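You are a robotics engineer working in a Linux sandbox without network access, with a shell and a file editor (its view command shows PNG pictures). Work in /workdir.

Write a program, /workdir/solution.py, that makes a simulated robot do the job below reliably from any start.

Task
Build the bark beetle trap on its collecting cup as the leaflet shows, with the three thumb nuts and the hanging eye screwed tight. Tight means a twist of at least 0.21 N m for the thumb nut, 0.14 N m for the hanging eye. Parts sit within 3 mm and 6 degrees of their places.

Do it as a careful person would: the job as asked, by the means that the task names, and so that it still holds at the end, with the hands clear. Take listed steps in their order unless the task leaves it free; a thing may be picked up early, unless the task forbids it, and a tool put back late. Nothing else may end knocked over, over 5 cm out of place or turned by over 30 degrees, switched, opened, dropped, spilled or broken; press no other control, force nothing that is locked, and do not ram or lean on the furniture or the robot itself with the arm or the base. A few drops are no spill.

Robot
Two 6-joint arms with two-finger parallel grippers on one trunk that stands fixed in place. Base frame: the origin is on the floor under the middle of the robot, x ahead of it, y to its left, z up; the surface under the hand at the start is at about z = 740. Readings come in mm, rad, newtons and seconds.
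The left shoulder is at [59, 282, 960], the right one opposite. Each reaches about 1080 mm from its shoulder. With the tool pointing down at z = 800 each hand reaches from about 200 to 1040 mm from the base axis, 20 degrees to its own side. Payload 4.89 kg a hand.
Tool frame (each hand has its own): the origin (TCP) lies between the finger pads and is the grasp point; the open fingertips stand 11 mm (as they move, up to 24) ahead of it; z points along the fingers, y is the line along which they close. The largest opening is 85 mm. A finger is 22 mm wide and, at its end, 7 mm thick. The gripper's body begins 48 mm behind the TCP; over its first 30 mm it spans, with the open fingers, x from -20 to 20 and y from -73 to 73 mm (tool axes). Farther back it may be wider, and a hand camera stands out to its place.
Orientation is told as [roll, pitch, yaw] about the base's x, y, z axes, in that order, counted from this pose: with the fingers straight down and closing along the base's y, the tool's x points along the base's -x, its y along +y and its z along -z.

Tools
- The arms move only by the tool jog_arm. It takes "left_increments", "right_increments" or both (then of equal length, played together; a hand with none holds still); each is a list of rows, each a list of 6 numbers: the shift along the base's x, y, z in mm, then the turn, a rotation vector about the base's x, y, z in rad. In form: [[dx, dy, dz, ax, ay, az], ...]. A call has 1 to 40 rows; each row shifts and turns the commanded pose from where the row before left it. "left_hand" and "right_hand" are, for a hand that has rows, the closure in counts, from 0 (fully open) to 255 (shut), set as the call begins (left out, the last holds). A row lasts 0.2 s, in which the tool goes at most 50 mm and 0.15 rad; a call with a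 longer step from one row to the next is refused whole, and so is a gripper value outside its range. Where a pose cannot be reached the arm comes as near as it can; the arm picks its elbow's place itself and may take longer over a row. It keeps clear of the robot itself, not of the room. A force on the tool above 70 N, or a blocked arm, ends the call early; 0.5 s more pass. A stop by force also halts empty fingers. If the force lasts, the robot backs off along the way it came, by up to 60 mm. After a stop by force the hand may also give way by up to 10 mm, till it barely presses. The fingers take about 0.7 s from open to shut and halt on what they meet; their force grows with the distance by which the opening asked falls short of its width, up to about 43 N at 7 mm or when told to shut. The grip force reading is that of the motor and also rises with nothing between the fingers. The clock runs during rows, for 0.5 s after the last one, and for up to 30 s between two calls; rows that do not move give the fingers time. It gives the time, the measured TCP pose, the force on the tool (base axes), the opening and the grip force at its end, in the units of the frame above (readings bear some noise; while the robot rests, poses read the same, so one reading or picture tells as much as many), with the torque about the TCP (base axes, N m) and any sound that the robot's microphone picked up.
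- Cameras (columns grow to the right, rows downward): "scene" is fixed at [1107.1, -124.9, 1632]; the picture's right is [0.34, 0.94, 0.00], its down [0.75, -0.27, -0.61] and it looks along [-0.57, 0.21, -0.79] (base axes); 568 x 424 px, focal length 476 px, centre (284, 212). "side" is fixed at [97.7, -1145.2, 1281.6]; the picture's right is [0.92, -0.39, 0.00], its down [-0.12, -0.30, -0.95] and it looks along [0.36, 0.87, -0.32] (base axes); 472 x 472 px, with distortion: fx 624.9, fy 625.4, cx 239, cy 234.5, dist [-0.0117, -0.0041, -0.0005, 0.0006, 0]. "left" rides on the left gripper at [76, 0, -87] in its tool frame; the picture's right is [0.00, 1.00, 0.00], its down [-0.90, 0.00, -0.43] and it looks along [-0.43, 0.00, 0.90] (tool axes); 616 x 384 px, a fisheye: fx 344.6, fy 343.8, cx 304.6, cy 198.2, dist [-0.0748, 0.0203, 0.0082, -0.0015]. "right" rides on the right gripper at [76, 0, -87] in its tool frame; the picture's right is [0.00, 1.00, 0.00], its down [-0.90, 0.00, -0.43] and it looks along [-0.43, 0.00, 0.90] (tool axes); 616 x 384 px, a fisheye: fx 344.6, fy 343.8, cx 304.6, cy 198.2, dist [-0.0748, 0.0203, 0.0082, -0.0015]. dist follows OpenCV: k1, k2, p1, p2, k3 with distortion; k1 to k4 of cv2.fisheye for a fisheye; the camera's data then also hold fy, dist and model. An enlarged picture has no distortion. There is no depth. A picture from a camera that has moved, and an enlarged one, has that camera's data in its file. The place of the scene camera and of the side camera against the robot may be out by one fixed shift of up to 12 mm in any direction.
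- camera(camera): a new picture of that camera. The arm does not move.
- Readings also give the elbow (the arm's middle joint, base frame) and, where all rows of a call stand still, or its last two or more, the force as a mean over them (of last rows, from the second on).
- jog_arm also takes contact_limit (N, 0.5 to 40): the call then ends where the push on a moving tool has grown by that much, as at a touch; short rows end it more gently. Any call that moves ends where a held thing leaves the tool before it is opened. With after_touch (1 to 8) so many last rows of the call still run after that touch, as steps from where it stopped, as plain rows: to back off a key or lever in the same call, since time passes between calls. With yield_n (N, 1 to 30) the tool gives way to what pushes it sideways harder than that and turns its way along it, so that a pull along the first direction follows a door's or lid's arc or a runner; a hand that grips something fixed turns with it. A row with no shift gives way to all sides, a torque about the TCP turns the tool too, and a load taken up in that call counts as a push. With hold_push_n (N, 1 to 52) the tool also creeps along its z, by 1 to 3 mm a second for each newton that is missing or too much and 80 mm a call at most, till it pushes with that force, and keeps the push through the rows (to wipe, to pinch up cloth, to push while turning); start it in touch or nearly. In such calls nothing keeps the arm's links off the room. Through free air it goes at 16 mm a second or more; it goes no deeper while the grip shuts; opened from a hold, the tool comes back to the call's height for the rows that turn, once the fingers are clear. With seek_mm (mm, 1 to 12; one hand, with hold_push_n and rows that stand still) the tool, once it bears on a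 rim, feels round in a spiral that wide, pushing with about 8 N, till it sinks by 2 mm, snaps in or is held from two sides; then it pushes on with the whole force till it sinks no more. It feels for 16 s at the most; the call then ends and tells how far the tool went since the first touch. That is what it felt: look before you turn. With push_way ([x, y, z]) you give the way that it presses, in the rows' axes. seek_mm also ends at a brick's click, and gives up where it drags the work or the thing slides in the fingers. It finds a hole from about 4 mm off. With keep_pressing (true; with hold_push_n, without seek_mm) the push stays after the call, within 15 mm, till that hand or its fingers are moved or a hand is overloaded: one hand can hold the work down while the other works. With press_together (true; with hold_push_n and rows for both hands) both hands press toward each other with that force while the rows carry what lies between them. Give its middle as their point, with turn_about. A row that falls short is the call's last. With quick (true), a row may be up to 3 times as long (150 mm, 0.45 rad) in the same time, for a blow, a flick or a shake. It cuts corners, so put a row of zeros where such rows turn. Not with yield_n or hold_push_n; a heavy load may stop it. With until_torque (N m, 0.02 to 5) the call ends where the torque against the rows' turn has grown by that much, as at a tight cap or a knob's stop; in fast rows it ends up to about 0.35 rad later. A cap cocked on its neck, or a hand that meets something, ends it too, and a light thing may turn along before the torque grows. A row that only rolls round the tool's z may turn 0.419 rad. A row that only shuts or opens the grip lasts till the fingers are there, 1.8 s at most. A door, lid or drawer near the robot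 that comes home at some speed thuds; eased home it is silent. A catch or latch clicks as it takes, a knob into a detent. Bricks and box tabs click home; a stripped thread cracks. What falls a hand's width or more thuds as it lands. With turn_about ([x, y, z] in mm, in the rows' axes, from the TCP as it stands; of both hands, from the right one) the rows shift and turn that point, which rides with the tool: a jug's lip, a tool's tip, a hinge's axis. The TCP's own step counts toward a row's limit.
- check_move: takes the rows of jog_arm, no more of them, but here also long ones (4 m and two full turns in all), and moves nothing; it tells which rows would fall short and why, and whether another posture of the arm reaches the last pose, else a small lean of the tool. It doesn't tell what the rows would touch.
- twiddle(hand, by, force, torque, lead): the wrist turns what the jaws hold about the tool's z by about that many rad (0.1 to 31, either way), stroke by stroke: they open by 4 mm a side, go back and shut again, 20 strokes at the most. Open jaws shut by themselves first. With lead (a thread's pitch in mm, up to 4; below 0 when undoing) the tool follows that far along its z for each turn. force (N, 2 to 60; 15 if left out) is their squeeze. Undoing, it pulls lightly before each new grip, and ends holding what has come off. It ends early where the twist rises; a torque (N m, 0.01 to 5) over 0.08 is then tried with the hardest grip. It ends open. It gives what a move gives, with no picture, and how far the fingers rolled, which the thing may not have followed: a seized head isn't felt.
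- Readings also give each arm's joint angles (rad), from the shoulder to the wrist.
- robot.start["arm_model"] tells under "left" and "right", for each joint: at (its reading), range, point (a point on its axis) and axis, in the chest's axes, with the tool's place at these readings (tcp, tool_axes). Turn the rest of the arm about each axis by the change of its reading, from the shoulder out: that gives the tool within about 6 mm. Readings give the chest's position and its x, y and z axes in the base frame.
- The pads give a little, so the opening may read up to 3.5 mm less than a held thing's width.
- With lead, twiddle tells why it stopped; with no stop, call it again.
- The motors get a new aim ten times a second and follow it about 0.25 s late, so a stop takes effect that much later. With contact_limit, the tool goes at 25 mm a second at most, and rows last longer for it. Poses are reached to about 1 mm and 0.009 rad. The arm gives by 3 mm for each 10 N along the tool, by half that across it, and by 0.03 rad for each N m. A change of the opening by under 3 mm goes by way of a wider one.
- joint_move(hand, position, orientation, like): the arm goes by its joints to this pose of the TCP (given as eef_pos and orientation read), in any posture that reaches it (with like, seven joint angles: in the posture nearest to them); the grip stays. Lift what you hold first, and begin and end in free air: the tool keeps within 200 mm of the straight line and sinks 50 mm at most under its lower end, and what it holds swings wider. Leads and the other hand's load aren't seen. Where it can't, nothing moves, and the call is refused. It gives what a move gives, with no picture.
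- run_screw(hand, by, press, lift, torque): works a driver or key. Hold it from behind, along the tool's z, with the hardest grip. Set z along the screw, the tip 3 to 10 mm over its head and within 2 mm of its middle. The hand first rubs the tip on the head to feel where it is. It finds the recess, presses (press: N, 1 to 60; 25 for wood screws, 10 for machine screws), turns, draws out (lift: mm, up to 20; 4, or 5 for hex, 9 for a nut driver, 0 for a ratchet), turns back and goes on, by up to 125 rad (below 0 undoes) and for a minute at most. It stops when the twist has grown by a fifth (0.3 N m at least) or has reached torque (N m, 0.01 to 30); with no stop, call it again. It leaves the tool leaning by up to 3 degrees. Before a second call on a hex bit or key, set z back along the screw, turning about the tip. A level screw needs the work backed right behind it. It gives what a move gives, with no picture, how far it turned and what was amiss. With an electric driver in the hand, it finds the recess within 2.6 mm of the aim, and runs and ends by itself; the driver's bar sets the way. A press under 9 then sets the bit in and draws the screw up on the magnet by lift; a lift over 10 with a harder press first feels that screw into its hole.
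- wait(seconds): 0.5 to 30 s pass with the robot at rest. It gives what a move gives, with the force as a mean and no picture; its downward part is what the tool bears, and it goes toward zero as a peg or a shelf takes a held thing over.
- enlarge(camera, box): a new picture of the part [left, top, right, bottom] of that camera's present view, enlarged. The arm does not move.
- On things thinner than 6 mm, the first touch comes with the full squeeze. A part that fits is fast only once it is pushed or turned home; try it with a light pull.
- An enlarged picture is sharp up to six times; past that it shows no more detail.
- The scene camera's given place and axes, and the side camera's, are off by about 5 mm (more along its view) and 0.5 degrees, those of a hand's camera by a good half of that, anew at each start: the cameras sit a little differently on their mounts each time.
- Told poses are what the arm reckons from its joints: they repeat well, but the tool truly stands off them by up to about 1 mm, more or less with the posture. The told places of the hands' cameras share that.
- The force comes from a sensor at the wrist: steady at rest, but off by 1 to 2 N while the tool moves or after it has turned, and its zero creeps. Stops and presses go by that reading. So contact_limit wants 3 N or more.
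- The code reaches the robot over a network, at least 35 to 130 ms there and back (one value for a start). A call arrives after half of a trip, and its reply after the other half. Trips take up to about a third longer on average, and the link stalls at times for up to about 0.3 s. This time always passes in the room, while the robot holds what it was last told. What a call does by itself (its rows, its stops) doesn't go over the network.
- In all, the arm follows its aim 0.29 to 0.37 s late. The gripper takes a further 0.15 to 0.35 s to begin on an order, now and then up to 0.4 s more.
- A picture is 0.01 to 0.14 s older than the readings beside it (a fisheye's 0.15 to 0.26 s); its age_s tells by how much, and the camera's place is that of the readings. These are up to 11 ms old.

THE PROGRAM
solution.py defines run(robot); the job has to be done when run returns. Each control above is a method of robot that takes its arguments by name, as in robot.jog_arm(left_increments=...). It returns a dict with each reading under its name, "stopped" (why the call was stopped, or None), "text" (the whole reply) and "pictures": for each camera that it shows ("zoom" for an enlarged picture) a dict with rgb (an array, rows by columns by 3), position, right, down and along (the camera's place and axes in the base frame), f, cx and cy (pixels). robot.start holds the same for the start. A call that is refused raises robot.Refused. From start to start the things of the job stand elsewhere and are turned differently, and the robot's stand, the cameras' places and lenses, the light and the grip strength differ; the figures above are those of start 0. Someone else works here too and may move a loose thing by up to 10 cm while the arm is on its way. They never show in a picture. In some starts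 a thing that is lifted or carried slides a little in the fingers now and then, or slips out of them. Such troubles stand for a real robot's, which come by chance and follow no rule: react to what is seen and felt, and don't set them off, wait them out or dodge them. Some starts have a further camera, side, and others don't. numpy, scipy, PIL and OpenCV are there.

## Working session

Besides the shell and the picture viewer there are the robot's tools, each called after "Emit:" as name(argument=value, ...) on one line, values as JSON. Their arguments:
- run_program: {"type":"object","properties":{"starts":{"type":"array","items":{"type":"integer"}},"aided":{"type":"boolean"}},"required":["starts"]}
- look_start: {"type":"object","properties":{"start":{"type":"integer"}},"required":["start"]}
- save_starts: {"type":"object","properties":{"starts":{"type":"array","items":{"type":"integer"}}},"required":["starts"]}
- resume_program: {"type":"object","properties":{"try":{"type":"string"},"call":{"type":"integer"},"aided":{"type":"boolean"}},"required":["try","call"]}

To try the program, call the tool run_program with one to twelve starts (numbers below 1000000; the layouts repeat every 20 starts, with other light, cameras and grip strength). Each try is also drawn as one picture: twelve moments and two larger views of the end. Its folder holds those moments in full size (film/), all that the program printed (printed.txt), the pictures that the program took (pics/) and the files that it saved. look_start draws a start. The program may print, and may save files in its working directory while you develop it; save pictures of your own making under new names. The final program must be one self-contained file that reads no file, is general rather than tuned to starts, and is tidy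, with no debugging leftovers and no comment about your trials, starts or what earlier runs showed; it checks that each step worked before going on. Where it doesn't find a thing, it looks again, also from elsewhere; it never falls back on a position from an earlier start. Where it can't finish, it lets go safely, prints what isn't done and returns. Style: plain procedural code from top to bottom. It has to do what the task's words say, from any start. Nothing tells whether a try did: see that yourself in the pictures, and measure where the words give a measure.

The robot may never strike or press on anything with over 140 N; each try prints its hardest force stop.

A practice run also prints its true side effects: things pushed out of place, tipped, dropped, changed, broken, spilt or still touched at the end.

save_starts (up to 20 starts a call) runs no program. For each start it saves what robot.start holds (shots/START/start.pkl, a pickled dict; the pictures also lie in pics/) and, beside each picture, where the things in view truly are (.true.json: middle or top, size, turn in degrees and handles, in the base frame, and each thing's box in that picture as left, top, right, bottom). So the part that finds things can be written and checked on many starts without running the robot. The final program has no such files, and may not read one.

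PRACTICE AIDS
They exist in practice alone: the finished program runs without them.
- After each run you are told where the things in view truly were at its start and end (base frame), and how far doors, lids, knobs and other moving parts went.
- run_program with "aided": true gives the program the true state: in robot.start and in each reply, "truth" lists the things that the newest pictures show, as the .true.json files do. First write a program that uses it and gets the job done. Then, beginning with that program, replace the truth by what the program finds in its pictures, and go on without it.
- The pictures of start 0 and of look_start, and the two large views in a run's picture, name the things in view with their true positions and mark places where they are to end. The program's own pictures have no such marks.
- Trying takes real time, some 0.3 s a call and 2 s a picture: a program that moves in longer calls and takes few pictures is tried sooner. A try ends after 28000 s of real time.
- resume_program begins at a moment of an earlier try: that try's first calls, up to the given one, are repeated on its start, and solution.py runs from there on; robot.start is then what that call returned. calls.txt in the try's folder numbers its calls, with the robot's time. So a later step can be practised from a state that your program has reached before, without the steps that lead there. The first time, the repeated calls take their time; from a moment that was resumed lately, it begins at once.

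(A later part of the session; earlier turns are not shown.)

```bash
cd /workdir; cat src/d_survey.py src/e_arm.py
```

```text
# ---------------------------------------------------------------- finding the parts on the table

MAP_CORNER = np.array([250.0, -580.0])
MAP_CELL = 1.25
MAP_SIZE = (680, 1024)
COUNT = {"cup": 1, "roof": 1, "funnel": 3, "sieve": 1, "holder": 1, "short": 6, "long": 3, "vial": 1,
         "nut": 3, "eye": 1}
LARGE = ("cup", "roof", "funnel", "sieve", "holder")
ROLLING = ("short", "long", "vial")
SMALL = ROLLING + ("nut", "eye")
SYMMETRY = {"cup": THIRD, "roof": THIRD, "funnel": THIRD, "holder": THIRD, "eye": np.pi}
LOW = 7
EDGE_LEVEL = {"cup": 56, "roof": LOW, "funnel": 56, "sieve": LOW, "holder": LOW, "short": 42, "long": 56,
              "vial": 42, "nut": 20, "eye": 20}
# The least and the greatest red, green and blue of a part, as shares of its strongest colour.
TINT = {"short": ((0.8, 0.83, 0.66), (1, 1, 1)), "long": ((0.97, 0.42, 0), (1, 0.8, 0.58)),
        "vial": ((0.97, 0, 0), (1, 0.92, 0.6)), "nut": ((0.85, 0.62, 0), (1, 1, 0.75)),
        "eye": ((0.78, 0.8, 0.76), (1, 1, 1)), "funnel": ((0, 0, 0), (1, 1, 1)),
        "cup": ((0.7, 0.6, 0.35), (1, 1, 1)), "sieve": ((0.7, 0.75, 0.65), (1, 1, 1)),
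        "roof": ((0, 0.97, 0), (0.9, 1, 0.95)), "holder": ((0, 0, 0), (1, 1, 1))}


def map_points(cells, z):
    cells = np.asarray(cells, float).reshape(-1, 2)
    return np.c_[MAP_CORNER + MAP_CELL * cells, np.full(len(cells), z)]


def map_cells(points):
    cells = np.rint((np.asarray(points)[..., :2] - MAP_CORNER) / MAP_CELL).astype(int)
    return tuple(np.clip(cells, 0, np.array(MAP_SIZE) - 1).T)


def top_view(views, z):
    """The views merged on the level z, steep and sharp ones counting most: colours and edge directions."""
    coarse = (MAP_SIZE[0] // 8, MAP_SIZE[1] // 8)
    points = map_points(np.indices(coarse).transpose(1, 2, 0) * 8 + 3.5, z)
    total = np.full((*MAP_SIZE, 6), 1e-6, np.float32)
    for view in views:
        steep = in_sight(view, points) * unit(camera_of(view)[:3, 3] - points)[:, 2] ** 10
        steep = cv2.erode(steep.reshape(coarse).astype(np.float32), np.ones((3, 3)))
        steep = np.maximum(steep - 0.03, 0) * (view.lens["f"] / 350) ** 2
        left, top, width, height = cv2.boundingRect(np.uint8(steep > 0))
        if width:
            part, size = np.s_[top:top + height, left:left + width], (8 * width, 8 * height)
            spots = cv2.resize(project(view, points).reshape(*coarse, 2).astype(np.float32)[part], size)
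            flat = cv2.remap(view.rgb, spots, None, cv2.INTER_LINEAR, borderMode=cv2.BORDER_REPLICATE)
            layers = np.dstack([flat, direction_field(flat), np.ones(size[::-1], np.float32)])
            total[8 * top:8 * (top + height), 8 * left:8 * (left + width)] += (
                layers * cv2.resize(steep[part], size)[..., None])
    total /= total[..., 5:] + 1e-3
    return SimpleNamespace(colour=np.int16(total[..., :3]), field=total[..., 3:5].copy(),
                           warmth=np.log((total[..., 0] + 3) / (total[..., 2] + 3)))


def resting_poses(kind, lying, xy, floor, angle_step):
    """The poses that a part can have, standing or lying with its middle over xy."""
    if lying:
        rest = up(RADIUS[kind]) @ pose(turn=(0, np.pi / 2, 0)) @ up(-HEIGHT[kind] / 2)
        angles = np.arange(0, np.pi, angle_step)
    else:
        rest, angles = np.eye(4), np.arange(0, SYMMETRY.get(kind, angle_step), angle_step)
    return [pose((*xy, floor), (0, 0, angle)) @ rest for angle in angles]


def middle_of(part):
    return apply(part.frame, (0, 0, HEIGHT[part.kind] / 2))


def floor_at(point):
    return TABLE + TRAY_FLOOR * job.trays[map_cells(point)]


def likely_spots(top, kind, lying, level):
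    """Where the top view looks like the part at that level, the likeliest spot first."""
    if kind == "eye":
        # Bright metal has no steady outline in merged views, but its colour lies between wood and tray.
        neutral = sum(cv2.blur(top.warmth * ground, (301, 301)) / (cv2.blur(np.float32(ground), (301, 301)) + 0.01)
                      for ground in (job.wood, job.trays)) / 2
        grey = cv2.morphologyEx(-np.maximum(np.abs(top.warmth - neutral), 0.1), cv2.MORPH_OPEN, np.ones((7, 7)))
        response = 2 * cv2.GaussianBlur(cv2.morphologyEx(grey, cv2.MORPH_TOPHAT, np.ones((31, 31))), (0, 0), 5)
        response *= cv2.blur(np.float32(job.wood | job.trays), (55, 55)) > 0.5
    else:
        response = np.zeros(MAP_SIZE, np.float32)
        angle_step = 0.06 if kind == "holder" else np.pi / 14 if lying else np.pi
        for frame in resting_poses(kind, lying, (0, 0), 0, angle_step):
            points, directions = outline(SHAPES[kind], apply(inverse(frame), (0, 0, 2000)), 1.0)
            points, directions = apply(frame, points), directions @ frame[:3, :3].T
            keep = (np.abs(points[:, 2] - level) < 10) & (np.abs(directions[:, 2]) < 0.9)
            normals = unit(np.c_[directions[keep, 0], -directions[keep, 1]])
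            response = np.maximum(response, edge_response(top.field, points[keep, 1::-1] / MAP_CELL, normals))
    peaks = np.argwhere((response == cv2.dilate(response, np.ones((15, 15)))) & (response > 0.15))
    return map_points(peaks[np.argsort(-response[tuple(peaks.T)])], 0)[:, :2]


def tint_of(view, form, frame):
    """The colour of the well-lit pixels inside the form's outline, as shares of its strongest channel."""
    mask = np.zeros(view.rgb.shape[:2], np.uint8)
    spots = edges_in_view(view, form, frame, 2.0)[1]
    if len(spots) < 3:
        return np.ones(3)
    cv2.fillConvexPoly(mask, cv2.convexHull(np.int32(np.rint(0.85 * spots + 0.15 * spots.mean(0)))), 1)
    colours = view.rgb[mask > 0].astype(float)
    merit = np.where(colours.max(1) < 248, colours.max(1), -colours.sum(1))
    colour = np.median(colours[merit >= np.median(merit)], axis=0) + 1.0
    return colour / colour.max()


def tint_agreement(kind, tint):
    return float(np.exp(-np.sum((tint - np.clip(tint, *TINT[kind])) ** 2) / 0.1 ** 2))


def judge(views, kind, lying, xy):
    """Scores a part at a spot by its whole outline and its colour in the best views."""
    middle = np.array([*xy, TABLE + HEIGHT[kind] / 2])
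    around = middle + min(RADIUS[kind] + 8, 55) * np.array([(1, 0, 0), (-1, 0, 0), (0, 1, 0), (0, -1, 0)])
    ranked = sorted(((unit(camera_of(view)[:3, 3] - middle)[2] ** 5 * view.lens["f"] ** 1.5, view) for view in views),
                    key=lambda pair: -pair[0])
    guesses = resting_poses(kind, lying, xy, floor_at(xy), 0.04 if kind in LARGE else np.pi / 20)
    weights, scores, tints = [], [], []
    for weight, view in ranked[:14]:
        if len(scores) < 3 and max(scores, default=1) > 0.3 and in_sight(view, around).all():
            if not scores:
                guesses = [search(view, SHAPES[kind], guesses, 10.0)[1]]
            score, frame = search(view, SHAPES[kind], guesses, 6.0 if kind in LARGE else 4.0)
            weights.append(weight)
            scores.append(score)
            tints.append(tint_of(view, SHAPES[kind], frame))
    part = SimpleNamespace(kind=kind, frame=guesses[0], lying=lying, score=0.0)
    if scores:
        doubts = sum(other.kind == kind and apart(other.frame, part.frame) < 15 for other in job.not_there)
        doubts += lying + int((lying or kind == "eye") and job.rims[map_cells(middle_of(part))])
        tint = np.average(tints, axis=0, weights=weights)
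        part.score = np.average(scores, weights=weights) * tint_agreement(kind, tint) * 0.8 ** doubts
    return part


def largest_patches(mask, least_area):
    mask = cv2.morphologyEx(np.uint8(mask), cv2.MORPH_OPEN, np.ones((5, 5)))
    contours = cv2.findContours(mask, cv2.RETR_EXTERNAL, cv2.CHAIN_APPROX_SIMPLE)[0]
    return [contour for contour in contours if cv2.contourArea(contour) * MAP_CELL ** 2 > least_area]


def filled(polygon):
    return cv2.fillPoly(np.zeros(MAP_SIZE, np.uint8), [np.int32(polygon)], 1) > 0


def grown(mask, distance):
    return cv2.distanceTransform(np.uint8(~mask), cv2.DIST_L2, 5) * MAP_CELL <= distance


def find_trays(colour):
    blue = (colour[..., 2] - colour[..., 0]) * (colour[..., 2] > 1.15 * colour[..., 0]) * (colour[..., 2] > 0.97 * colour[..., 1])
    trays = np.zeros(MAP_SIZE, bool)
    for patch in map(filled, largest_patches(blue > 15, 15000)):
        pieces = largest_patches(patch & (blue > 0.5 * np.percentile(blue[patch], 95)), 1500)
        if pieces:
            trays |= filled(cv2.boxPoints(cv2.minAreaRect(np.vstack(pieces))))
    return trays


def find_leaflet(clutter):
    """The pose of the leaflet's lower edge: a long line with the bare table before it and print behind it."""
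    printed = (~job.wood & ~job.trays) * np.minimum(8 * cv2.blur(clutter, (25, 25)), 1)
    wood, printed = (cv2.resize(np.float32(layer), None, fx=0.25, fy=0.25, interpolation=cv2.INTER_AREA)
                     for layer in (job.wood, printed))
    x, y = (np.indices((91, 91)) - 45) * 4 * MAP_CELL
    best = (0.3, None)
    for angle in np.arange(-0.8, 0.8, 0.025):
        ahead, aside = x * np.cos(angle) + y * np.sin(angle), y * np.cos(angle) - x * np.sin(angle)
        before, behind = (np.float32((abs(aside) < 205) & (abs(ahead - at) < abs(at))) for at in (-8, 15))
        response = cv2.filter2D(wood, -1, before / before.sum()) * cv2.filter2D(printed, -1, behind / behind.sum())
        if response.max() > best[0]:
            cell = np.array(np.unravel_index(response.argmax(), response.shape)) * 4 + 1.5
            best = (response.max(), pose(map_points(cell, TABLE)[0], (0, 0, angle)))
    return best[1]


def map_table(views):
    """Maps the table, its bare spots, the trays and the leaflet."""
    top = top_view(views, TABLE + LOW)
    clutter = np.linalg.norm(top.field, axis=2)
    warmth = top.warmth * (np.abs(top.colour[..., 0] - 1.45 * top.colour[..., 1]) < 0.37 * top.colour[..., 1])
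    job.wood = warmth > 0.55 * np.percentile(warmth, 92)
    job.trays = find_trays(top.colour)
    job.rims = grown(job.trays, 6) & grown(~job.trays, 6)
    patches = largest_patches(job.wood | grown(job.trays, 6), 50000)
    if not patches:
        raise Setback("the table cannot be made out")
    job.table = filled(cv2.convexHull(np.vstack(patches)))
    job.bare = ~grown(~(job.table & (job.wood | job.trays)) | job.rims | (clutter > 0.3), 18)
    job.leaflet = find_leaflet(clutter)
    job.fixtures = map_points(np.argwhere(job.trays & grown(~job.trays, MAP_CELL))[::3], TABLE + 12)
    if job.leaflet is not None:
        sheet = [(0.45 * z, y, z) for z in range(10, 280, 15) for y in range(-225, 226, 15)]
        job.fixtures = np.vstack([job.fixtures, apply(job.leaflet, sheet)])


def taken(xy):
    """Whether the spot is off the table, or belongs to the leaflet or to a known part."""
    if job.leaflet is not None:
        ahead, aside, _ = apply(inverse(job.leaflet), (*xy, TABLE))
        if ahead > 0 and abs(aside) < 215 + ahead / 2:
            return True
    for part in job.parts + job.fitted:
        if np.abs(part.frame[:2, 3] - xy).max() < 90:
            core = {"cup": 60, "funnel": 45, "holder": 20, "roof": 84, "sieve": 44}.get(part.kind, RADIUS[part.kind] + 7)
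            discs = [(0, 0, share * HEIGHT[part.kind], core) for share in (0.2, 0.5, 0.8)]
            if SYMMETRY.get(part.kind) == THIRD:
                discs += [(share * x, share * y, 0, 14) for x, y in ROD_XY for share in (0.4, 0.6, 0.8, 1)]
            discs = np.array(discs)
            if (np.linalg.norm(apply(part.frame, discs[:, :3])[:, :2] - xy, axis=1) < discs[:, 3]).any():
                return True
    return not job.table[map_cells(xy)]


def missing(kinds):
    return [kind for kind in kinds if sum(part.kind == kind for part in job.parts + job.fitted) < COUNT[kind]]


def recognise(views, kinds):
    """Adds the missing parts of these kinds that the views show to the known ones."""
    tops = {level: top_view(views, TABLE + level) for level in {LOW} | {EDGE_LEVEL[kind] for kind in missing(kinds)}}
    for group in (LARGE[:1], LARGE[1:], SMALL[:-1], SMALL[-1:]):
        candidates = []
        for kind in missing(kind for kind in group if kind in kinds):
            for lying in (False, True)[:1 + (kind in ROLLING)]:
                level = LOW if lying else EDGE_LEVEL[kind]
                spots = [xy for xy in likely_spots(tops[level], kind, lying, level)[:200] if not taken(xy)]
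                spare = 4 if kind in LARGE or lying else 20
                candidates += [judge(views, kind, lying, xy) for xy in spots[:COUNT[kind] + spare]]
        for part in sorted(candidates, key=lambda part: -part.score):
            if part.score > 0.3 and missing([part.kind]) and not taken(middle_of(part)[:2]):
                job.parts.append(part)
                job.cup = part if part.kind == "cup" else job.cup


# ---------------------------------------------------------------- the arms' reach and room

DOWN = np.diag([-1.0, 1.0, -1.0, 1.0])
TRAVEL_Z = TABLE + 345.0
UPPER_ARM, FOREARM = 425.0, 392.0


def tool_pose(position, yaw=0.0, pitch=0.0):
    return pose(position, (0, 0, yaw)) @ pose(turn=(0, pitch, 0)) @ DOWN


def at_height(frame, z):
    return up(z - frame[2, 3]) @ frame


def arm_posture(hand, tool):
    """The links (start, end, radius) and the wrist's roll for a tool pose, and whether the arm reaches it."""
    axis = tool[:3, 2]
    wrist = tool[:3, 3] - 242.0 * axis
    span = wrist - job.base[hand]
    heading = np.arctan2(span[1], span[0]) + SIDE[hand] * np.arcsin(min(1.0, 134.0 / np.hypot(*span[:2])))
    ahead = np.array([np.cos(heading), np.sin(heading), 0.0])
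    left = np.array([-ahead[1], ahead[0], 0.0])
    forward = unit(np.cross(axis, left))
    knuckle = wrist - 100.0 * forward
    forearm_end = knuckle + SIDE[hand] * 127.0 * left
    out, rise = (forearm_end - job.base[hand]) @ ahead, forearm_end[2] - job.base[hand][2]
    stretch = np.hypot(out, rise)
    cosine = (stretch ** 2 + FOREARM ** 2 - UPPER_ARM ** 2) / (2 * stretch * FOREARM)
    slope = np.arctan2(rise, out) - np.arccos(np.clip(cosine, -1, 1))
    elbow = forearm_end - FOREARM * (np.cos(slope) * ahead + (0, 0, np.sin(slope)))
    roll = np.arctan2(tool[:3, 1] @ forward, -tool[:3, 0] @ forward)
    links = [(wrist + 10 * forward, knuckle - 10 * forward, 42.0), (knuckle, forearm_end + SIDE[hand] * 20 * left, 42.0),
             (forearm_end, elbow, 42.0)]
    return SimpleNamespace(links=links, roll=roll, reaches=170 < out and stretch < 806 and abs(roll) < 2.9)


def reachable(hand, tool):
    """Whether the arm reaches the pose, coming straight down from its travel height."""
    return all(arm_posture(hand, frame).reaches for frame in (tool, at_height(tool, max(TRAVEL_Z, tool[2, 3]))))


def within_reach(hand, tool):
    """The pose, shifted towards the shoulder as far as is needed to reach it."""
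    inward = unit(job.base[hand][:2] - tool[:2, 3])
    poses = (pose((*distance * inward, 0)) @ tool for distance in range(0, 400, 10))
    return next((frame for frame in poses if reachable(hand, frame)), tool)


def nearer_hand(point):
    return "left" if point[1] > 0 else "right"


def clearance(hand, tool, opening, points):
    """The least distance from the hand and the arm to the points."""
    half, tip = opening / 2, fingertip(opening)
    boxes = [((-11, half, tip - 38), (11, half + 7, tip)), ((-8, half, tip - 38), (8, half + 13, tip - 6)),
             ((-18, half, -48), (18, half + 32, tip - 38)), ((-18, half, -48), (18, min(half + 48, 73), tip - 55)),
             ((-20, 0, -95), (20, 73, -47)), ((65, 0, -115), (99, 15, -77)), ((0, 0, -123), (70, 6, -95)),
             ((-56, 0, -120), (0, 15, -77))]
    local = apply(inverse(tool), points)
    local[:, 1] = np.abs(local[:, 1])
    local = local[np.abs(local[:, :2]).max(1) < 130]
    gaps = [np.linalg.norm(local - np.clip(local, low, high), axis=1) for low, high in boxes]
    gaps.append(np.hypot(np.maximum(np.hypot(local[:, 0], local[:, 1]) - 41, 0), np.maximum(local[:, 2] + 94, 0)))
    high = points[points[:, 2] > tool[2, 3] + 40]
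    for start, end, radius in arm_posture(hand, tool).links:
        share = np.clip((high - start) @ (end - start) / ((end - start) ** 2).sum(), 0, 1)
        gaps.append(np.linalg.norm(high - start - np.outer(share, end - start), axis=1) - radius)
    camera_height = apply(tool, (99, 0, -77))[2] - TABLE
    return float(np.concatenate(gaps).min(initial=min(30.0, camera_height - 20)))


def skin(drums, spacing=7.0):
    """Points on the walls of drums (x, y, r, bottom, top)."""
    points = []
    for x, y, radius, bottom, top in drums:
        angles = np.linspace(0, 2 * np.pi, max(6, int(2 * np.pi * radius / spacing)), endpoint=False)
        for z in np.arange(top, bottom - 0.1, -1.5 * spacing):
            points.append(np.c_[x + radius * np.cos(angles), y + radius * np.sin(angles), z + 0 * angles])
    return np.vstack(points)


SKINS = {kind: skin([(0, 0, RADIUS[kind], 0, HEIGHT[kind])], 5.0) for kind in ROLLING + ("nut", "eye")}
SKINS.update(
    cup=skin(SHAPES["cup"].solids + at_rods(3.0, ROD_TOP, ROD_TOP) + [(0, 0, 46.3, 20, 60)]),
    funnel=skin([(0, 0, 55, 42, 56)] + at_rods(10.5, 56, 56)),
    holder=skin([(0, 0, 14.6, 0, 22)] + at_rods(10.5, PLATE, PLATE)),
    roof=skin([(0, 0, 84, 3, 3), (0, 0, 12.8, 16, STUD_TOP)]),
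    sieve=skin([(0, 0, 44, 4, 4), (0, 0, 7, 4, 24)]))


def obstacles(ignored=None):
    return np.vstack([job.fixtures] + [apply(part.frame, SKINS[part.kind])
                                       for part in job.parts + job.fitted if part is not ignored])


# ---------------------------------------------------------------- moving

REST = [0.0] * 6


def tool_now(hand):
    turn = Rotation.from_euler("xyz", job.reading[hand + "_orientation"]).as_rotvec()
    return pose(job.reading[hand + "_eef_pos"], turn) @ DOWN


def wrist_roll(hand):
    return job.reading[hand + "_joint angles"][-1]


def closure(opening):
    return int(np.clip(round(255 * (1 - opening / 85.0)), 0, 255))


def rows_to(hand, target, stride):
    """Rows from the commanded pose to the target that roll the wrist the way its joint allows."""
    start = job.aim[hand]
    roll = arm_posture(hand, target).roll - arm_posture(hand, start).roll
    swing = step_between(start, target @ yawed(-roll))
    count = int(max(np.linalg.norm(swing[:3]) / stride, (np.linalg.norm(swing[3:]) + abs(roll)) / 0.145)) + 1
    shares = np.cumsum([0, 0.3, 0.7] + [1] * (count - 2) + [0.7, 0.3] if count > 2 else [0] + [1] * count) / count
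    poses = [stepped(start, share * swing) @ yawed(share * roll) for share in shares]
    return [step_between(a, b).tolist() for a, b in zip(poses, poses[1:])]


def play(hand, rows, opening=None, **options):
    """Plays rows and keeps track of the commanded pose; tells whether they ran to their end."""
    if opening is not None:
        options[hand + "_hand"] = closure(opening)
    for first in range(0, len(rows), 40):
        poses = [job.aim[hand]]
        for row in rows[first:first + 40]:
            poses += [stepped(poses[-1], share * np.array(row)) for share in np.linspace(0.1, 1, 10)]
        job.reading = job.robot.jog_arm(**{hand + "_increments": rows[first:first + 40]}, **options)
        now = tool_now(hand)
        misses = [np.linalg.norm((frame - now)[:3] * (70, 70, 70, 1)) for frame in poses]
        if job.reading["stopped"] or misses[-1] > 5:
            job.aim[hand] = poses[np.argmin(misses)] if min(misses) < 2 else now
            return False
        job.aim[hand] = poses[-1]
    return True


def move(hand, target, stride=45.0, **options):
    for _ in range(3):
        if play(hand, rows_to(hand, target, stride) + [REST], **options):
            return
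        if job.reading["stopped"]:
            break
    raise Setback(f"the {hand} arm did not get where it was sent ({job.reading['stopped']})")


def feel_towards(hand, target, limit=6.0, stride=5.0):
    """Moves slowly and stops at a touch; tells whether the way was free."""
    return play(hand, rows_to(hand, target, stride) + [REST], contact_limit=limit)


def set_fingers(hand, opening):
    play(hand, [REST], opening=opening)


def rise(hand):
    if job.aim[hand][2, 3] < TRAVEL_Z - 2:
        move(hand, at_height(job.aim[hand], TRAVEL_Z), 35.0)


def park(hand):
    rest = tool_pose((470, SIDE[hand] * 500, TRAVEL_Z + 15))
    if apart(job.aim[hand], rest) > 5:
        rise(hand)
        move(hand, rest)


def travel(hand, target, **options):
    """Goes to the target over everything on the table, with the other arm out of the way."""
    other = HANDS[1 - HANDS.index(hand)]
    if SIDE[hand] * (target[1, 3] - job.aim[other][1, 3]) < 450:
        park(other)
    above = at_height(target, max(TRAVEL_Z, target[2, 3]))
    rise(hand)
    move(hand, above, **options)
    if target[2, 3] < above[2, 3] - 0.5:
        move(hand, target, 35.0)


def look(hand, points=None, margin=0.0):
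    """A picture from the hand's camera; with points, an enlarged one that shows them."""
    tool, opening = tool_now(hand), job.reading[hand + "_opening"]
    if points is None:
        return make_view(job.robot.camera(camera=hand)["pictures"][hand], hand, tool, opening)
    lens = job.lens[hand]
    local = apply(inverse(tool @ job.mount[hand]), points)
    spots = np.vstack([pixels(lens, local + (shift, shift, 0)) for shift in (-margin, margin)])
    size = np.array(lens["rgb"].shape[1::-1])
    half = np.minimum(max(np.ptp(spots, axis=0).max() / 2, size[0] / 12), size / 2)
    middle = np.clip((spots.min(0) + spots.max(0)) / 2, half, size - half)
    box = [int(value) for value in (*(middle - half), *(middle + half))]
    return make_view(job.robot.enlarge(camera=hand, box=box)["pictures"]["zoom"], hand, tool, opening)


def begin(robot):
    start = robot.start
    job.robot, job.reading = robot, start
    job.aim = {hand: tool_now(hand) for hand in HANDS}
    job.base = {hand: np.add(start["chest position"], start["arm_model"][hand]["point"][0]) for hand in HANDS}
    job.lens, job.mount = start["pictures"], {}
    for hand in HANDS:
        camera = np.eye(4)
        camera[:3] = np.column_stack([job.lens[hand][key] for key in ("right", "down", "along", "position")])
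        job.mount[hand] = inverse(job.aim[hand]) @ camera
    job.parts, job.fitted, job.not_there = [], [], []
    job.cup = job.held = job.last_seen = None
    job.surveys = 0


def look_down(hand):
    """A whole and an enlarged picture of the table under the hand."""
    return [look(hand), look(hand, apply(job.aim[hand], [(-10, 0, 300)]), 140)]


def survey_views():
    """Flies both hands over the table and looks down at each stop; each survey has other stops."""
    shift = ((0, 0), (-50, 50), (-20, -50), (-80, 0))[job.surveys % 4]
    job.surveys += 1
    views = []
    for hand in HANDS:
        rise(hand)
    stops = [(490, 0, 0.25), (650, 0, 0.22), (770, 0, -0.05), (770, 240, -0.05), (650, 240, 0.22), (490, 240, 0.25)]
    for x, y, pitch in stops:
        targets = {hand: tool_pose((x + shift[0], y + shift[1] - 105 + SIDE[hand] * 240, TRAVEL_Z), 0, pitch)
                   for hand in HANDS}
        for hand in sorted(HANDS, key=lambda hand: SIDE[hand] * (job.aim[hand] - targets[hand])[1, 3]):
            move(hand, targets[hand], opening=85)
        for hand in HANDS:
            views += look_down(hand)
    return views


def look_for(kinds):
    """Looks for missing parts: round the spot where one was last seen, then all over the table afresh."""
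    if missing(kinds) and job.last_seen is not None:
        (x, y, _), hand, views = job.last_seen, nearer_hand(job.last_seen), []
        for ahead, aside in ((10, -40), (90, 40)):
            travel(hand, within_reach(hand, tool_pose((x + ahead, y + aside, TRAVEL_Z), 0, 0.2)), opening=85)
            views += look_down(hand)
        recognise(views, kinds)
    if missing(kinds):
        views = survey_views()
        job.parts = [part for part in job.parts if part is job.cup]
        recognise(views, COUNT)
```

```bash
cd /workdir; cat src/f_plan.py
```

```text
# ---------------------------------------------------------------- choosing grips

# The width between the pads, and the height of the fingertips over the part's underside.
GRIP = {"sieve": (14.0, 8.0), "funnel": (4.0, 44.5), "short": (16.0, 24.0), "long": (16.0, 32.0),
        "holder": (29.3, 8.0), "vial": (20.0, 24.0), "roof": (25.6, 18.0), "nut": (28.0, 7.5),
        "eye": (9.0, 18.0), "cup": (6.0, ROD_TOP - 32.0)}
# Parts that are held off their axis: how far from it, and at which angles from a rod.
OFF_AXIS = {"funnel": (53.6, np.radians(range(40, 81, 4))), "cup": (ROD_CIRCLE, [0.0])}
# How far over its seat a part may be let go, where the hand has no room to follow it down.
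SLIDE = {"short": 80, "sieve": 40, "funnel": 80}
FINGER_ROOM = 12.0
UPRIGHT_TILTS = (0.0, 0.15, -0.15, 0.3, -0.3, 0.45, -0.45, 0.6, -0.6)
LYING_TILTS = (0.8, -0.8, 1.0, -1.0, 0.65, -0.65)


def grips(kind, tilt):
    """The distinct poses of the tool in the part's frame, leaning by tilt about the line between the pads."""
    width, height = GRIP[kind]
    if kind in OFF_AXIS:
        radius, angles = OFF_AXIS[kind]
        spots = [yawed(angle) @ pose((radius, 0, 0), (0, 0, side * np.pi / 2)) for angle in angles for side in (-1, 1)]
    else:
        spots = [yawed(angle) for angle in np.arange(0, THIRD if kind in ("holder", "roof") else 0.1, THIRD / 8)]
    height += abs(tilt) * (-6 if kind in ("short", "long") else 5)
    return [spot @ pose((0, 0, height), (0, tilt, 0)) @ DOWN @ up(-fingertip(width)) for spot in spots]


def spins(frame, step):
    return [frame @ yawed(angle) for angle in np.arange(0, 2 * np.pi - 0.01, step)]


def end_for_end(kind, frame):
    return frame @ pose((0, 0, HEIGHT[kind]), (np.pi, 0, 0))


def near_obstacles(frame, ignored=None):
    points = obstacles(ignored)
    return points[np.linalg.norm(points[:, :2] - frame[:2, 3], axis=1) < 150 + points[:, 2] - TABLE]


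def pose_cost(hand, tool, kind, points):
    """How awkward the pose is, for want of room and by the wrist's roll; infinite if it is impossible."""
    if tool[2, 2] > -0.5 or not reachable(hand, tool):
        return np.inf
    gap = clearance(hand, tool, GRIP[kind][0] + FINGER_ROOM, points)
    return np.inf if gap < 1.5 else 6 / min(gap, 15) + 0.05 * arm_posture(hand, tool).roll ** 2


def best_pickup(hand, part, grip, points):
    """The cheapest pose of the tool that gives this grip on a resting part, with its cost."""
    frames = spins(part.frame, np.pi if part.lying else SYMMETRY.get(part.kind, np.pi / 18))
    if part.lying and part.kind in ("short", "long"):
        frames += [end_for_end(part.kind, frame) for frame in frames]
    options = []
    for frame in frames:
        corners = apply(frame @ grip, [(x, 0, fingertip(GRIP[part.kind][0])) for x in (-11, 11)])
        tool = up(max(0.0, floor_at(middle_of(part)) + 1.5 - corners[:, 2].min())) @ frame @ grip
        turn = np.linalg.norm(step_between(job.aim[hand], tool)[3:]) * (apart(job.aim[hand], tool) < 30)
        options.append((pose_cost(hand, tool, part.kind, points) + 0.5 * turn, tool))
    return min(options, key=lambda option: option[0])


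def best_delivery(hand, kind, target, grip, points):
    """The cheapest of the part's equal poses at the target, with its cost and the height that it is let go at."""
    best = (np.inf, target, 0.0)
    for height in range(0, SLIDE.get(kind, 1) if apart(target, job.cup.frame) < 80 else 1, 4):
        if 0.02 * height + 0.4 < best[0]:
            for frame in spins(target, THIRD if SYMMETRY.get(kind) == THIRD else np.pi / 12):
                cost = pose_cost(hand, up(height) @ frame @ grip, kind, points) + 0.02 * height
                best = min(best, (cost, frame, height), key=lambda option: option[0])
    return best


def plan_transfer(part, target, tilts=UPRIGHT_TILTS):
    """The best hand and grip to take the part from where it is to the target; the cost is infinite if there is none."""
    here, there = near_obstacles(part.frame, part), near_obstacles(target, part)
    best = SimpleNamespace(cost=np.inf)
    for rank, tilt in enumerate(LYING_TILTS if part.lying else tilts):
        for hand in HANDS:
            for grip in grips(part.kind, tilt):
                cost = 0.6 * ((rank + 1) // 2) + 0.4 * (SIDE[hand] * (part.frame - job.cup.frame)[1, 3] < 0)
                cost += best_pickup(hand, part, grip, here)[0]
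                if cost + 0.4 < best.cost:
                    cost += best_delivery(hand, part.kind, target, grip, there)[0]
                    if cost < best.cost:
                        best = SimpleNamespace(cost=cost, part=part, hand=hand, grip=grip)
        if rank % 2 == 0 and best.cost < 3.5 + 0.3 * rank:
            break
    return best


def free_places(kind, onward):
    """Bare spots for a part to stand on, clear of the trap and of the other parts, the best first."""
    bulk = max(0.0, RADIUS[kind] - 18)
    spots = map_points(8 * np.argwhere(~grown(~job.bare, bulk)[::8, ::8]), TABLE)[:, :2]
    spots = spots[[not taken(xy) for xy in spots]]
    others = np.vstack([apply(other.frame, SKINS[other.kind]) for other in job.parts])
    room = KDTree(np.vstack([others, job.fixtures[job.fixtures[:, 2] > TABLE + 20]])[:, :2]).query(spots)[0] - bulk
    from_trap = KDTree([job.cup.frame[:2, 3], onward[:2, 3]]).query(spots)[0] - bulk
    costs = 200 / np.clip(room, 1, 70) + from_trap / 300 + spots[:, 0] / 300
    places = []
    for index in np.argsort(costs):
        place = pose((*spots[index], floor_at(spots[index])))
        if room[index] > 30 and from_trap[index] > 160 and all(apart(place, other) > 40 for other in places):
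            places.append(place)
    return places[:15]


def handy_cup_place():
    """The nearest place from which the hands can work upright over the rods, and the small parts in the way to it."""
    seats = [(0.0, 0.0)] + ROD_XY
    needs = {hand: np.zeros(4) for hand in HANDS}
    others = [part for part in job.parts if part is not job.cup]
    for part in others:
        hand = nearer_hand((part.frame - job.cup.frame)[:3, 3] - (0, 60, 0))
        needs[hand] += (0, 20, 20, 20) if part.kind in ("short", "long", "nut") else (60, 0, 0, 0)
    start, radii = apply(job.cup.frame, at_rods(0.0, places=seats)), np.array([52, 15, 15, 15])
    room = cv2.distanceTransform(np.uint8(job.table & ~job.trays), cv2.DIST_L2, 5) * MAP_CELL
    best = (np.inf, job.cup.frame, [])
    for shift in sorted(((x, y, 0) for x in range(-180, 1, 10) for y in range(-100, 101, 10)), key=np.linalg.norm):
        cost = 35 * any(shift) + np.linalg.norm(shift)
        cost += sum(need * (not reachable(hand, tool_pose(seat + shift + (8, 0, 0))))
                    for hand in HANDS for need, seat in zip(needs[hand], start))
        if cost < best[0]:
            path = start + np.linspace(0, 1, 12)[:, None, None] * shift
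            margins = (room[map_cells(path)].T - radii).min(1)
            in_the_way = []
            for part in others:
                gaps = np.linalg.norm((path - middle_of(part))[..., :2], axis=2) - radii - RADIUS[part.kind]
                if gaps.min() < min(10, gaps[0].min() - 1) or gaps[-1].min() < min(25, gaps[0].min() - 1):
                    in_the_way.append(part)
            cost += sum(np.inf if part.kind in LARGE else 50 for part in in_the_way)
            if cost < best[0] and margins.min() > min(6, margins[0] - 1.5):
                best = (cost, pose(shift) @ job.cup.frame, in_the_way)
    return best[1:]
```

```bash
cd /workdir; cat src/g_handle.py
```

```text
# ---------------------------------------------------------------- measuring the cameras, the trap and a held part

def set_cup(frame):
    job.cup.frame = frame
    for part in job.fitted:
        part.frame = frame @ part.seat


def forget(part):
    job.parts = [other for other in job.parts if other is not part]
    job.last_seen = middle_of(part)


def find_cup():
    look_for(["cup"])
    if missing(["cup"]):
        raise Setback("the cup is nowhere to be seen")
    set_cup(job.cup.frame)


def locate(hand, part, reach):
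    """Measures a resting part from where the hand is; gives the view and the part's pose."""
    kind, middle = part.kind, middle_of(part)
    view = look(hand, apply(part.frame, SKINS[kind]), reach)
    angle_step = 0.03 if kind in LARGE else 0.1
    frame = search(view, SHAPES[kind], resting_poses(kind, part.lying, middle[:2], floor_at(middle), angle_step), reach)[1]
    freedom = (1.5, 1.5, 2, 0.02, 0.02, 0.2 if kind == "nut" else angle_step)
    frame, agreeing = fit(view, CLOSE_SHAPES[kind], frame, freedom)
    if agreeing < 0.35 or kind in SMALL and tint_agreement(kind, tint_of(view, SHAPES[kind], frame)) < 0.1:
        forget(part)
        job.not_there.append(part)
        raise Setback(f"the {NAME[kind]} is not where it was")
    if part.lying and kind == "vial":
        cap = shape(drums=[(0, 0, 10.0, 29.0, 39.0)])
        frame = min(frame, end_for_end(kind, frame), key=lambda option: tint_of(view, cap, option)[1])
    return view, frame


def calibrate(hand):
    """Finds how the camera sits on the hand, from pictures of the cup taken at three rolls of the wrist."""
    find_cup()
    above = within_reach(hand, tool_pose((*job.cup.frame[:2, 3], TRAVEL_Z)))
    matches = []
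    for roll in (-THIRD, 0, THIRD):
        travel(hand, above @ yawed(roll - arm_posture(hand, above).roll), opening=85)
        view, frame = locate(hand, job.cup, 10)
        matches.append(match_edges(view, SHAPES["cup"], frame, 0.5))
    told = job.mount[hand]

    def errors(values, span):
        job.mount[hand] = stepped(told, values[:6] * (4, 4, 4, 0.01, 0.01, 1e-4))
        job.cup.frame = stepped(at_height(frame, TABLE), values[6:] * (9, 9, 0.1, 0.02, 0.02, 0.1))
        return np.r_[2 * weighed(matches, job.cup.frame, span), values]

    values = np.zeros(12)
    for span in (8.0, 2.0, 0.5):
        values = least_squares(errors, values, args=(span,), method="lm").x
    errors(values, span)
    if min(agreement([match], job.cup.frame) for match in matches) < 0.3:
        job.mount[hand] = told
        raise Setback("the pictures of the cup do not agree")


def holds(hand, kind):
    width = GRIP[kind][0]
    return max(1.0, width - 5.0) < job.reading[hand + "_opening"] < width + 4.0


def measure_hold(part):
    """Measures how the part sits in the fingers; tells whether it was seen there."""
    tool = tool_now(part.hand)
    view = look(part.hand, apply(tool @ part.hold, SKINS[part.kind]), 14)
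    spin = {"funnel": 0.08, "nut": 0.2, "holder": 0.05}.get(part.kind, 0.03)
    pivot = tool @ up(fingertip(view.opening) - 6)
    (frame, agreeing), slid = (fit(view, CLOSE_SHAPES[part.kind], tool @ part.hold, freedom, pivot=pivot)
                               for freedom in ((1, 0.5, 2, 0.02, 0.03, spin), (3, 0.5, 4, 0.04, 0.12, 2 * spin)))
    if slid[1] > agreeing + 0.06:
        frame, agreeing = slid
    if agreeing > 0.3:
        part.hold = inverse(tool) @ frame
    return agreeing > 0.3 and holds(part.hand, part.kind)


def measure_trap(hand, seat=np.eye(4)):
    """Measures the trap, and finely the rod ends or the stud over the seat, as far as a held part lets them be seen."""
    screens = [(SHAPES[job.held.kind], tool_now(hand) @ job.held.hold)] if job.held else []
    view = look(hand, apply(job.cup.frame, SKINS["cup"]), 10)
    (frame, agreeing), pushed = (fit(view, trap_shape(), job.cup.frame, (shift, shift, 0.3, 0.002, 0.002, turn), screens)
                                 for shift, turn in ((2, 0.02), (8, 0.12)))
    if pushed[1] > agreeing + 0.02:
        frame, agreeing = pushed
    if agreeing < 0.25:
        if len(job.fitted) < 2:
            forget(job.cup)
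        raise Setback("the cup is not where it was")
    on_stud, on_one_rod = seat[2, 3] > ROD_TOP, np.hypot(*seat[:2, 3]) > 1
    places = [seat[:2, 3]] if on_stud or on_one_rod else ROD_XY
    top = seat[2, 3] + STUD_TOP - BOSS_TOP if on_stud else ROD_TOP
    if len(places) == 1:
        view = look(hand, apply(frame, at_rods(top - 10, places=places)), 20)
    screens += [(SHAPES[part.kind], frame @ part.seat) for part in job.fitted[-7:]]
    set_cup(fit(view, rods_shape(top - 60, places, top), frame, (0.5, 0.5, 0.1, 1e-4, 1e-4, 0.003), screens, near=True)[0])


def inspect_trap(hand):
    travel(hand, within_reach(hand, tool_pose((*job.cup.frame[:2, 3], TRAVEL_Z))), opening=85)
    measure_trap(hand)


def confirm_seat(hand, kind, seat):
    """Looks whether such a part rests in the seat, and if so counts it as fitted."""
    part = SimpleNamespace(kind=kind, hand=hand, seat=seat, frame=job.cup.frame @ seat, lying=False)
    view = look(hand, apply(part.frame, SKINS[kind]), 10)
    freedom = (1, 1, 2, 0.02, 0.02, 0.2 if kind in THREAD else 0.01)
    frame, agreeing = fit(view, CLOSE_SHAPES[kind], part.frame, freedom, [(rods_shape(SLEEVE_TOP), job.cup.frame)])
    if agreeing < 0.38 or abs((frame - part.frame)[2, 3]) > 4.5 or lean_of(frame) > 0.1:
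        return False
    part.frame = frame
    job.fitted.append(part)
    return True


# ---------------------------------------------------------------- picking and placing

# Where a part is aimed, along and across the camera's view, one try after the other.
AIMS = ((0, 0), (0, 0), (1.3, 0), (-1.3, 0), (0, 1.3), (0, -1.3), (2.6, 0), (-2.6, 0))


def aim_for(hand, tool):
    """The commanded pose that should bring the readings to this pose."""
    return stepped(tool, np.clip(step_between(tool_now(hand), job.aim[hand]), -1.5, 1.5) * (1, 1, 1, 0, 0, 0))


def grasp(plan):
    """Looks at the part from close by, lowers the fingers round it and shuts them."""
    hand, part = plan.hand, plan.part
    width, height = GRIP[part.kind]
    points = near_obstacles(part.frame, part)
    tool = best_pickup(hand, part, plan.grip, points)[1]
    hover = max(TABLE + 110, tool[2, 3] + 45)
    travel(hand, at_height(tool, hover), opening=85)
    part.frame = locate(hand, part, 14)[1]
    cost, tool = best_pickup(hand, part, plan.grip, points)
    if cost == np.inf:
        raise Setback(f"there is no room for this grip on the {NAME[part.kind]}")
    go = travel if np.linalg.norm(step_between(job.aim[hand], tool)[3:]) > 0.25 else move
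    go(hand, at_height(tool, hover), opening=width + FINGER_ROOM)
    move(hand, aim_for(hand, up(HEIGHT[part.kind] - height + 8 if part.kind != "cup" else 40) @ tool))
    if not feel_towards(hand, aim_for(hand, tool), 5.0, 4.0):
        touched = tool_now(hand)
        move(hand, up(1.5) @ touched)
        if touched[2, 3] > tool[2, 3] + 2:
            tips = [(0, side * (width / 2 + 9), fingertip(width)) for side in (-1, 1)]
            job.fixtures = np.vstack([job.fixtures, apply(touched, tips)])
            raise Setback(f"the fingers met something beside the {NAME[part.kind]}")
    frames = spins(part.frame, np.pi if part.lying else SYMMETRY.get(part.kind, np.pi / 18))
    frames += [end_for_end(part.kind, frame) for frame in frames if part.lying]
    part.frame = min(frames, key=lambda frame: np.linalg.norm((frame @ plan.grip - tool)[:3, :3]))
    part.hand, part.hold = hand, inverse(tool_now(hand)) @ part.frame
    part.hold[1, 3] = inverse(plan.grip)[1, 3]
    set_fingers(hand, 0)
    if not holds(hand, part.kind):
        set_fingers(hand, width + FINGER_ROOM)
        raise Setback(f"the fingers did not shut on the {NAME[part.kind]}")
    forget(part)
    job.held = part


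def release():
    part, job.held = job.held, None
    set_fingers(part.hand, GRIP[part.kind][0] + FINGER_ROOM)
    job.last_seen = tool_now(part.hand)[:3, 3]
    rise(part.hand)


def set_down(place):
    """Stands the held part on a free place."""
    part, hand = job.held, job.held.hand
    place = best_delivery(hand, part.kind, place, inverse(part.hold), near_obstacles(place))[1]
    travel(hand, up(70) @ place @ inverse(part.hold))
    measure_hold(part)
    move(hand, up(10) @ place @ inverse(part.hold), 25)
    feel_towards(hand, up(-3) @ place @ inverse(part.hold), 3.0, 1.5)
    if holds(hand, part.kind):
        part.frame, part.lying = place, False
        job.parts.append(part)
    release()


def shift_aside(part, onward):
    """Stands a part on a bare spot from which an upright hand can take it on to the onward pose."""
    for place in free_places(part.kind, onward):
        plan = plan_transfer(part, place)
        standing = SimpleNamespace(kind=part.kind, frame=place, lying=False)
        if plan.cost < np.inf and plan_transfer(standing, onward, [0.0]).cost < 5:
            grasp(plan)
            return set_down(place)
    forget(part)
    job.not_there.append(part)
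    raise Setback(f"neither hand can take the {NAME[part.kind]} from where it is")


def bring_cup_near():
    """Slides the cup by a rod to where the hands can work on it, if it stands too far away."""
    find_cup()
    place, in_the_way = handy_cup_place()
    if apart(place, job.cup.frame) < 5:
        return
    for part in in_the_way:
        shift_aside(part, place @ up(ROD_TOP + 20))
    plan = plan_transfer(job.cup, place)
    if plan.cost == np.inf:
        return
    grasp(plan)
    shift = pose((*(place - job.cup.frame)[:2, 3], 0))
    start = job.aim[plan.hand]
    feel_towards(plan.hand, shift @ start, 10.0)
    job.cup.frame = pose((*(job.aim[plan.hand] - start)[:2, 3], 0)) @ job.cup.frame
    job.parts.append(job.cup)
    release()
    job.cup.frame = at_height(locate(plan.hand, job.cup, 14)[1], TABLE)


def lead_in(part, seat, mouth):
    """Lines the held part up over its seat and feels it past the mouth; gives its seat as it is turned and aimed."""
    hand, kind = part.hand, part.kind
    clear = max(mouth, ROD_TOP) + 10
    back = {"funnel": 50, "nut": 16, "eye": 16, "short": 10, "long": 10}.get(kind, 0)

    def tool_for(aim, z):
        return job.cup.frame @ at_height(aim, z) @ inverse(part.hold)

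    for along, across in AIMS:
        ahead = unit(tool_for(seat, clear)[:3, 0] * (1, 1, 0))
        viewpoint = within_reach(hand, pose(-back * ahead) @ tool_for(seat, clear + 4))
        (move if apart(job.aim[hand], viewpoint) < back + 5 else travel)(hand, viewpoint)
        if not measure_hold(part):
            raise Setback(f"the {NAME[kind]} is not in the fingers as it was")
        if kind != "roof":
            measure_trap(hand, seat)
        aim = pose(job.cup.frame[:3, :3].T @ (along * ahead + across * np.cross((0, 0, 1), ahead))) @ seat
        if clear > mouth + 10:
            move(hand, aim_for(hand, tool_for(aim, clear)))
        move(hand, aim_for(hand, tool_for(aim, mouth + 4)), 25)
        feel_towards(hand, aim_for(hand, tool_for(aim, mouth - (13 if kind in THREAD else 9))), 4.0, 2.0)
        if SYMMETRY.get(kind) == THIRD or kind in THREAD:
            measure_hold(part)
        holes = [(0, 0, 0)] if SYMMETRY.get(kind) != THIRD else at_rods(0.0)
        if apply(inverse(job.cup.frame) @ tool_now(hand) @ part.hold, holes)[:, 2].max() < mouth - 4:
            return aim
        print(f"The {NAME[kind]} did not go on; lining it up again.")
        move(hand, tool_for(aim, clear + 4), 15)
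    raise Setback(f"the {NAME[kind]} does not go on")


def put(seat):
    """Brings the held part to its seat; a nut or the eye is only started on its thread."""
    part, hand, kind = job.held, job.held.hand, job.held.kind
    target = job.cup.frame @ seat
    cost, frame, height = best_delivery(hand, kind, target, inverse(part.hold), near_obstacles(target))
    if cost == np.inf:
        raise Setback(f"the {NAME[kind]} cannot be brought to its seat with this grip")
    seat = inverse(job.cup.frame) @ frame
    mouths = {"sieve": HEIGHT["cup"], "vial": seat[2, 3] + 18, "funnel": ROD_TOP - LUG_BOTTOM, "eye": seat[2, 3] + 7}
    aim = lead_in(part, seat, mouths.get(kind, ROD_TOP))
    if kind in THREAD:
        turn = yawed(-min(1.5, 2.85 - wrist_roll(hand)))
        play(hand, rows_to(hand, job.aim[hand] @ part.hold @ turn @ inverse(part.hold), 5.0), until_torque=0.1)
        seat = seat @ turn
    else:
        feel_towards(hand, aim_for(hand, job.cup.frame @ up(height + 1.5) @ aim @ inverse(part.hold)), 5.0)
    release()
    if not confirm_seat(hand, kind, seat):
        raise Setback(f"the {NAME[kind]} is not seen in its seat")


def install(kind, seat):
    """Fetches a part of this kind and puts it in the seat."""
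    find_cup()
    if missing([kind]):
        hand = nearer_hand((job.cup.frame @ seat)[:3, 3])
        inspect_trap(hand)
        if confirm_seat(hand, kind, seat):
            return
    if kind == "roof":
        for part in job.parts:
            if part.kind in THREAD and apart(part.frame, job.cup.frame) < 125:
                shift_aside(part, job.cup.frame @ up(ROD_TOP + 20))
    for _ in range(2):
        look_for([kind])
        target = job.cup.frame @ seat
        parts = sorted((part for part in job.parts if part.kind == kind),
                       key=lambda part: apart(part.frame, job.cup.frame) + 1000 * part.lying)
        if not parts:
            raise Setback(f"no {NAME[kind]} is to be seen")
        best = SimpleNamespace(cost=np.inf)
        for part in parts:
            if best.cost > 4:
                plan = plan_transfer(part, target, [0.0] if kind in THREAD else UPRIGHT_TILTS)
                best = min(best, plan, key=lambda option: option.cost)
        if best.cost < np.inf:
            if kind == "roof":
                inspect_trap(best.hand)  # Once in the hand, the roof hides the trap.
            grasp(best)
            return put(seat)
        shift_aside(parts[0], target)
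    raise Setback(f"no {NAME[kind]} can be brought to its seat")
```

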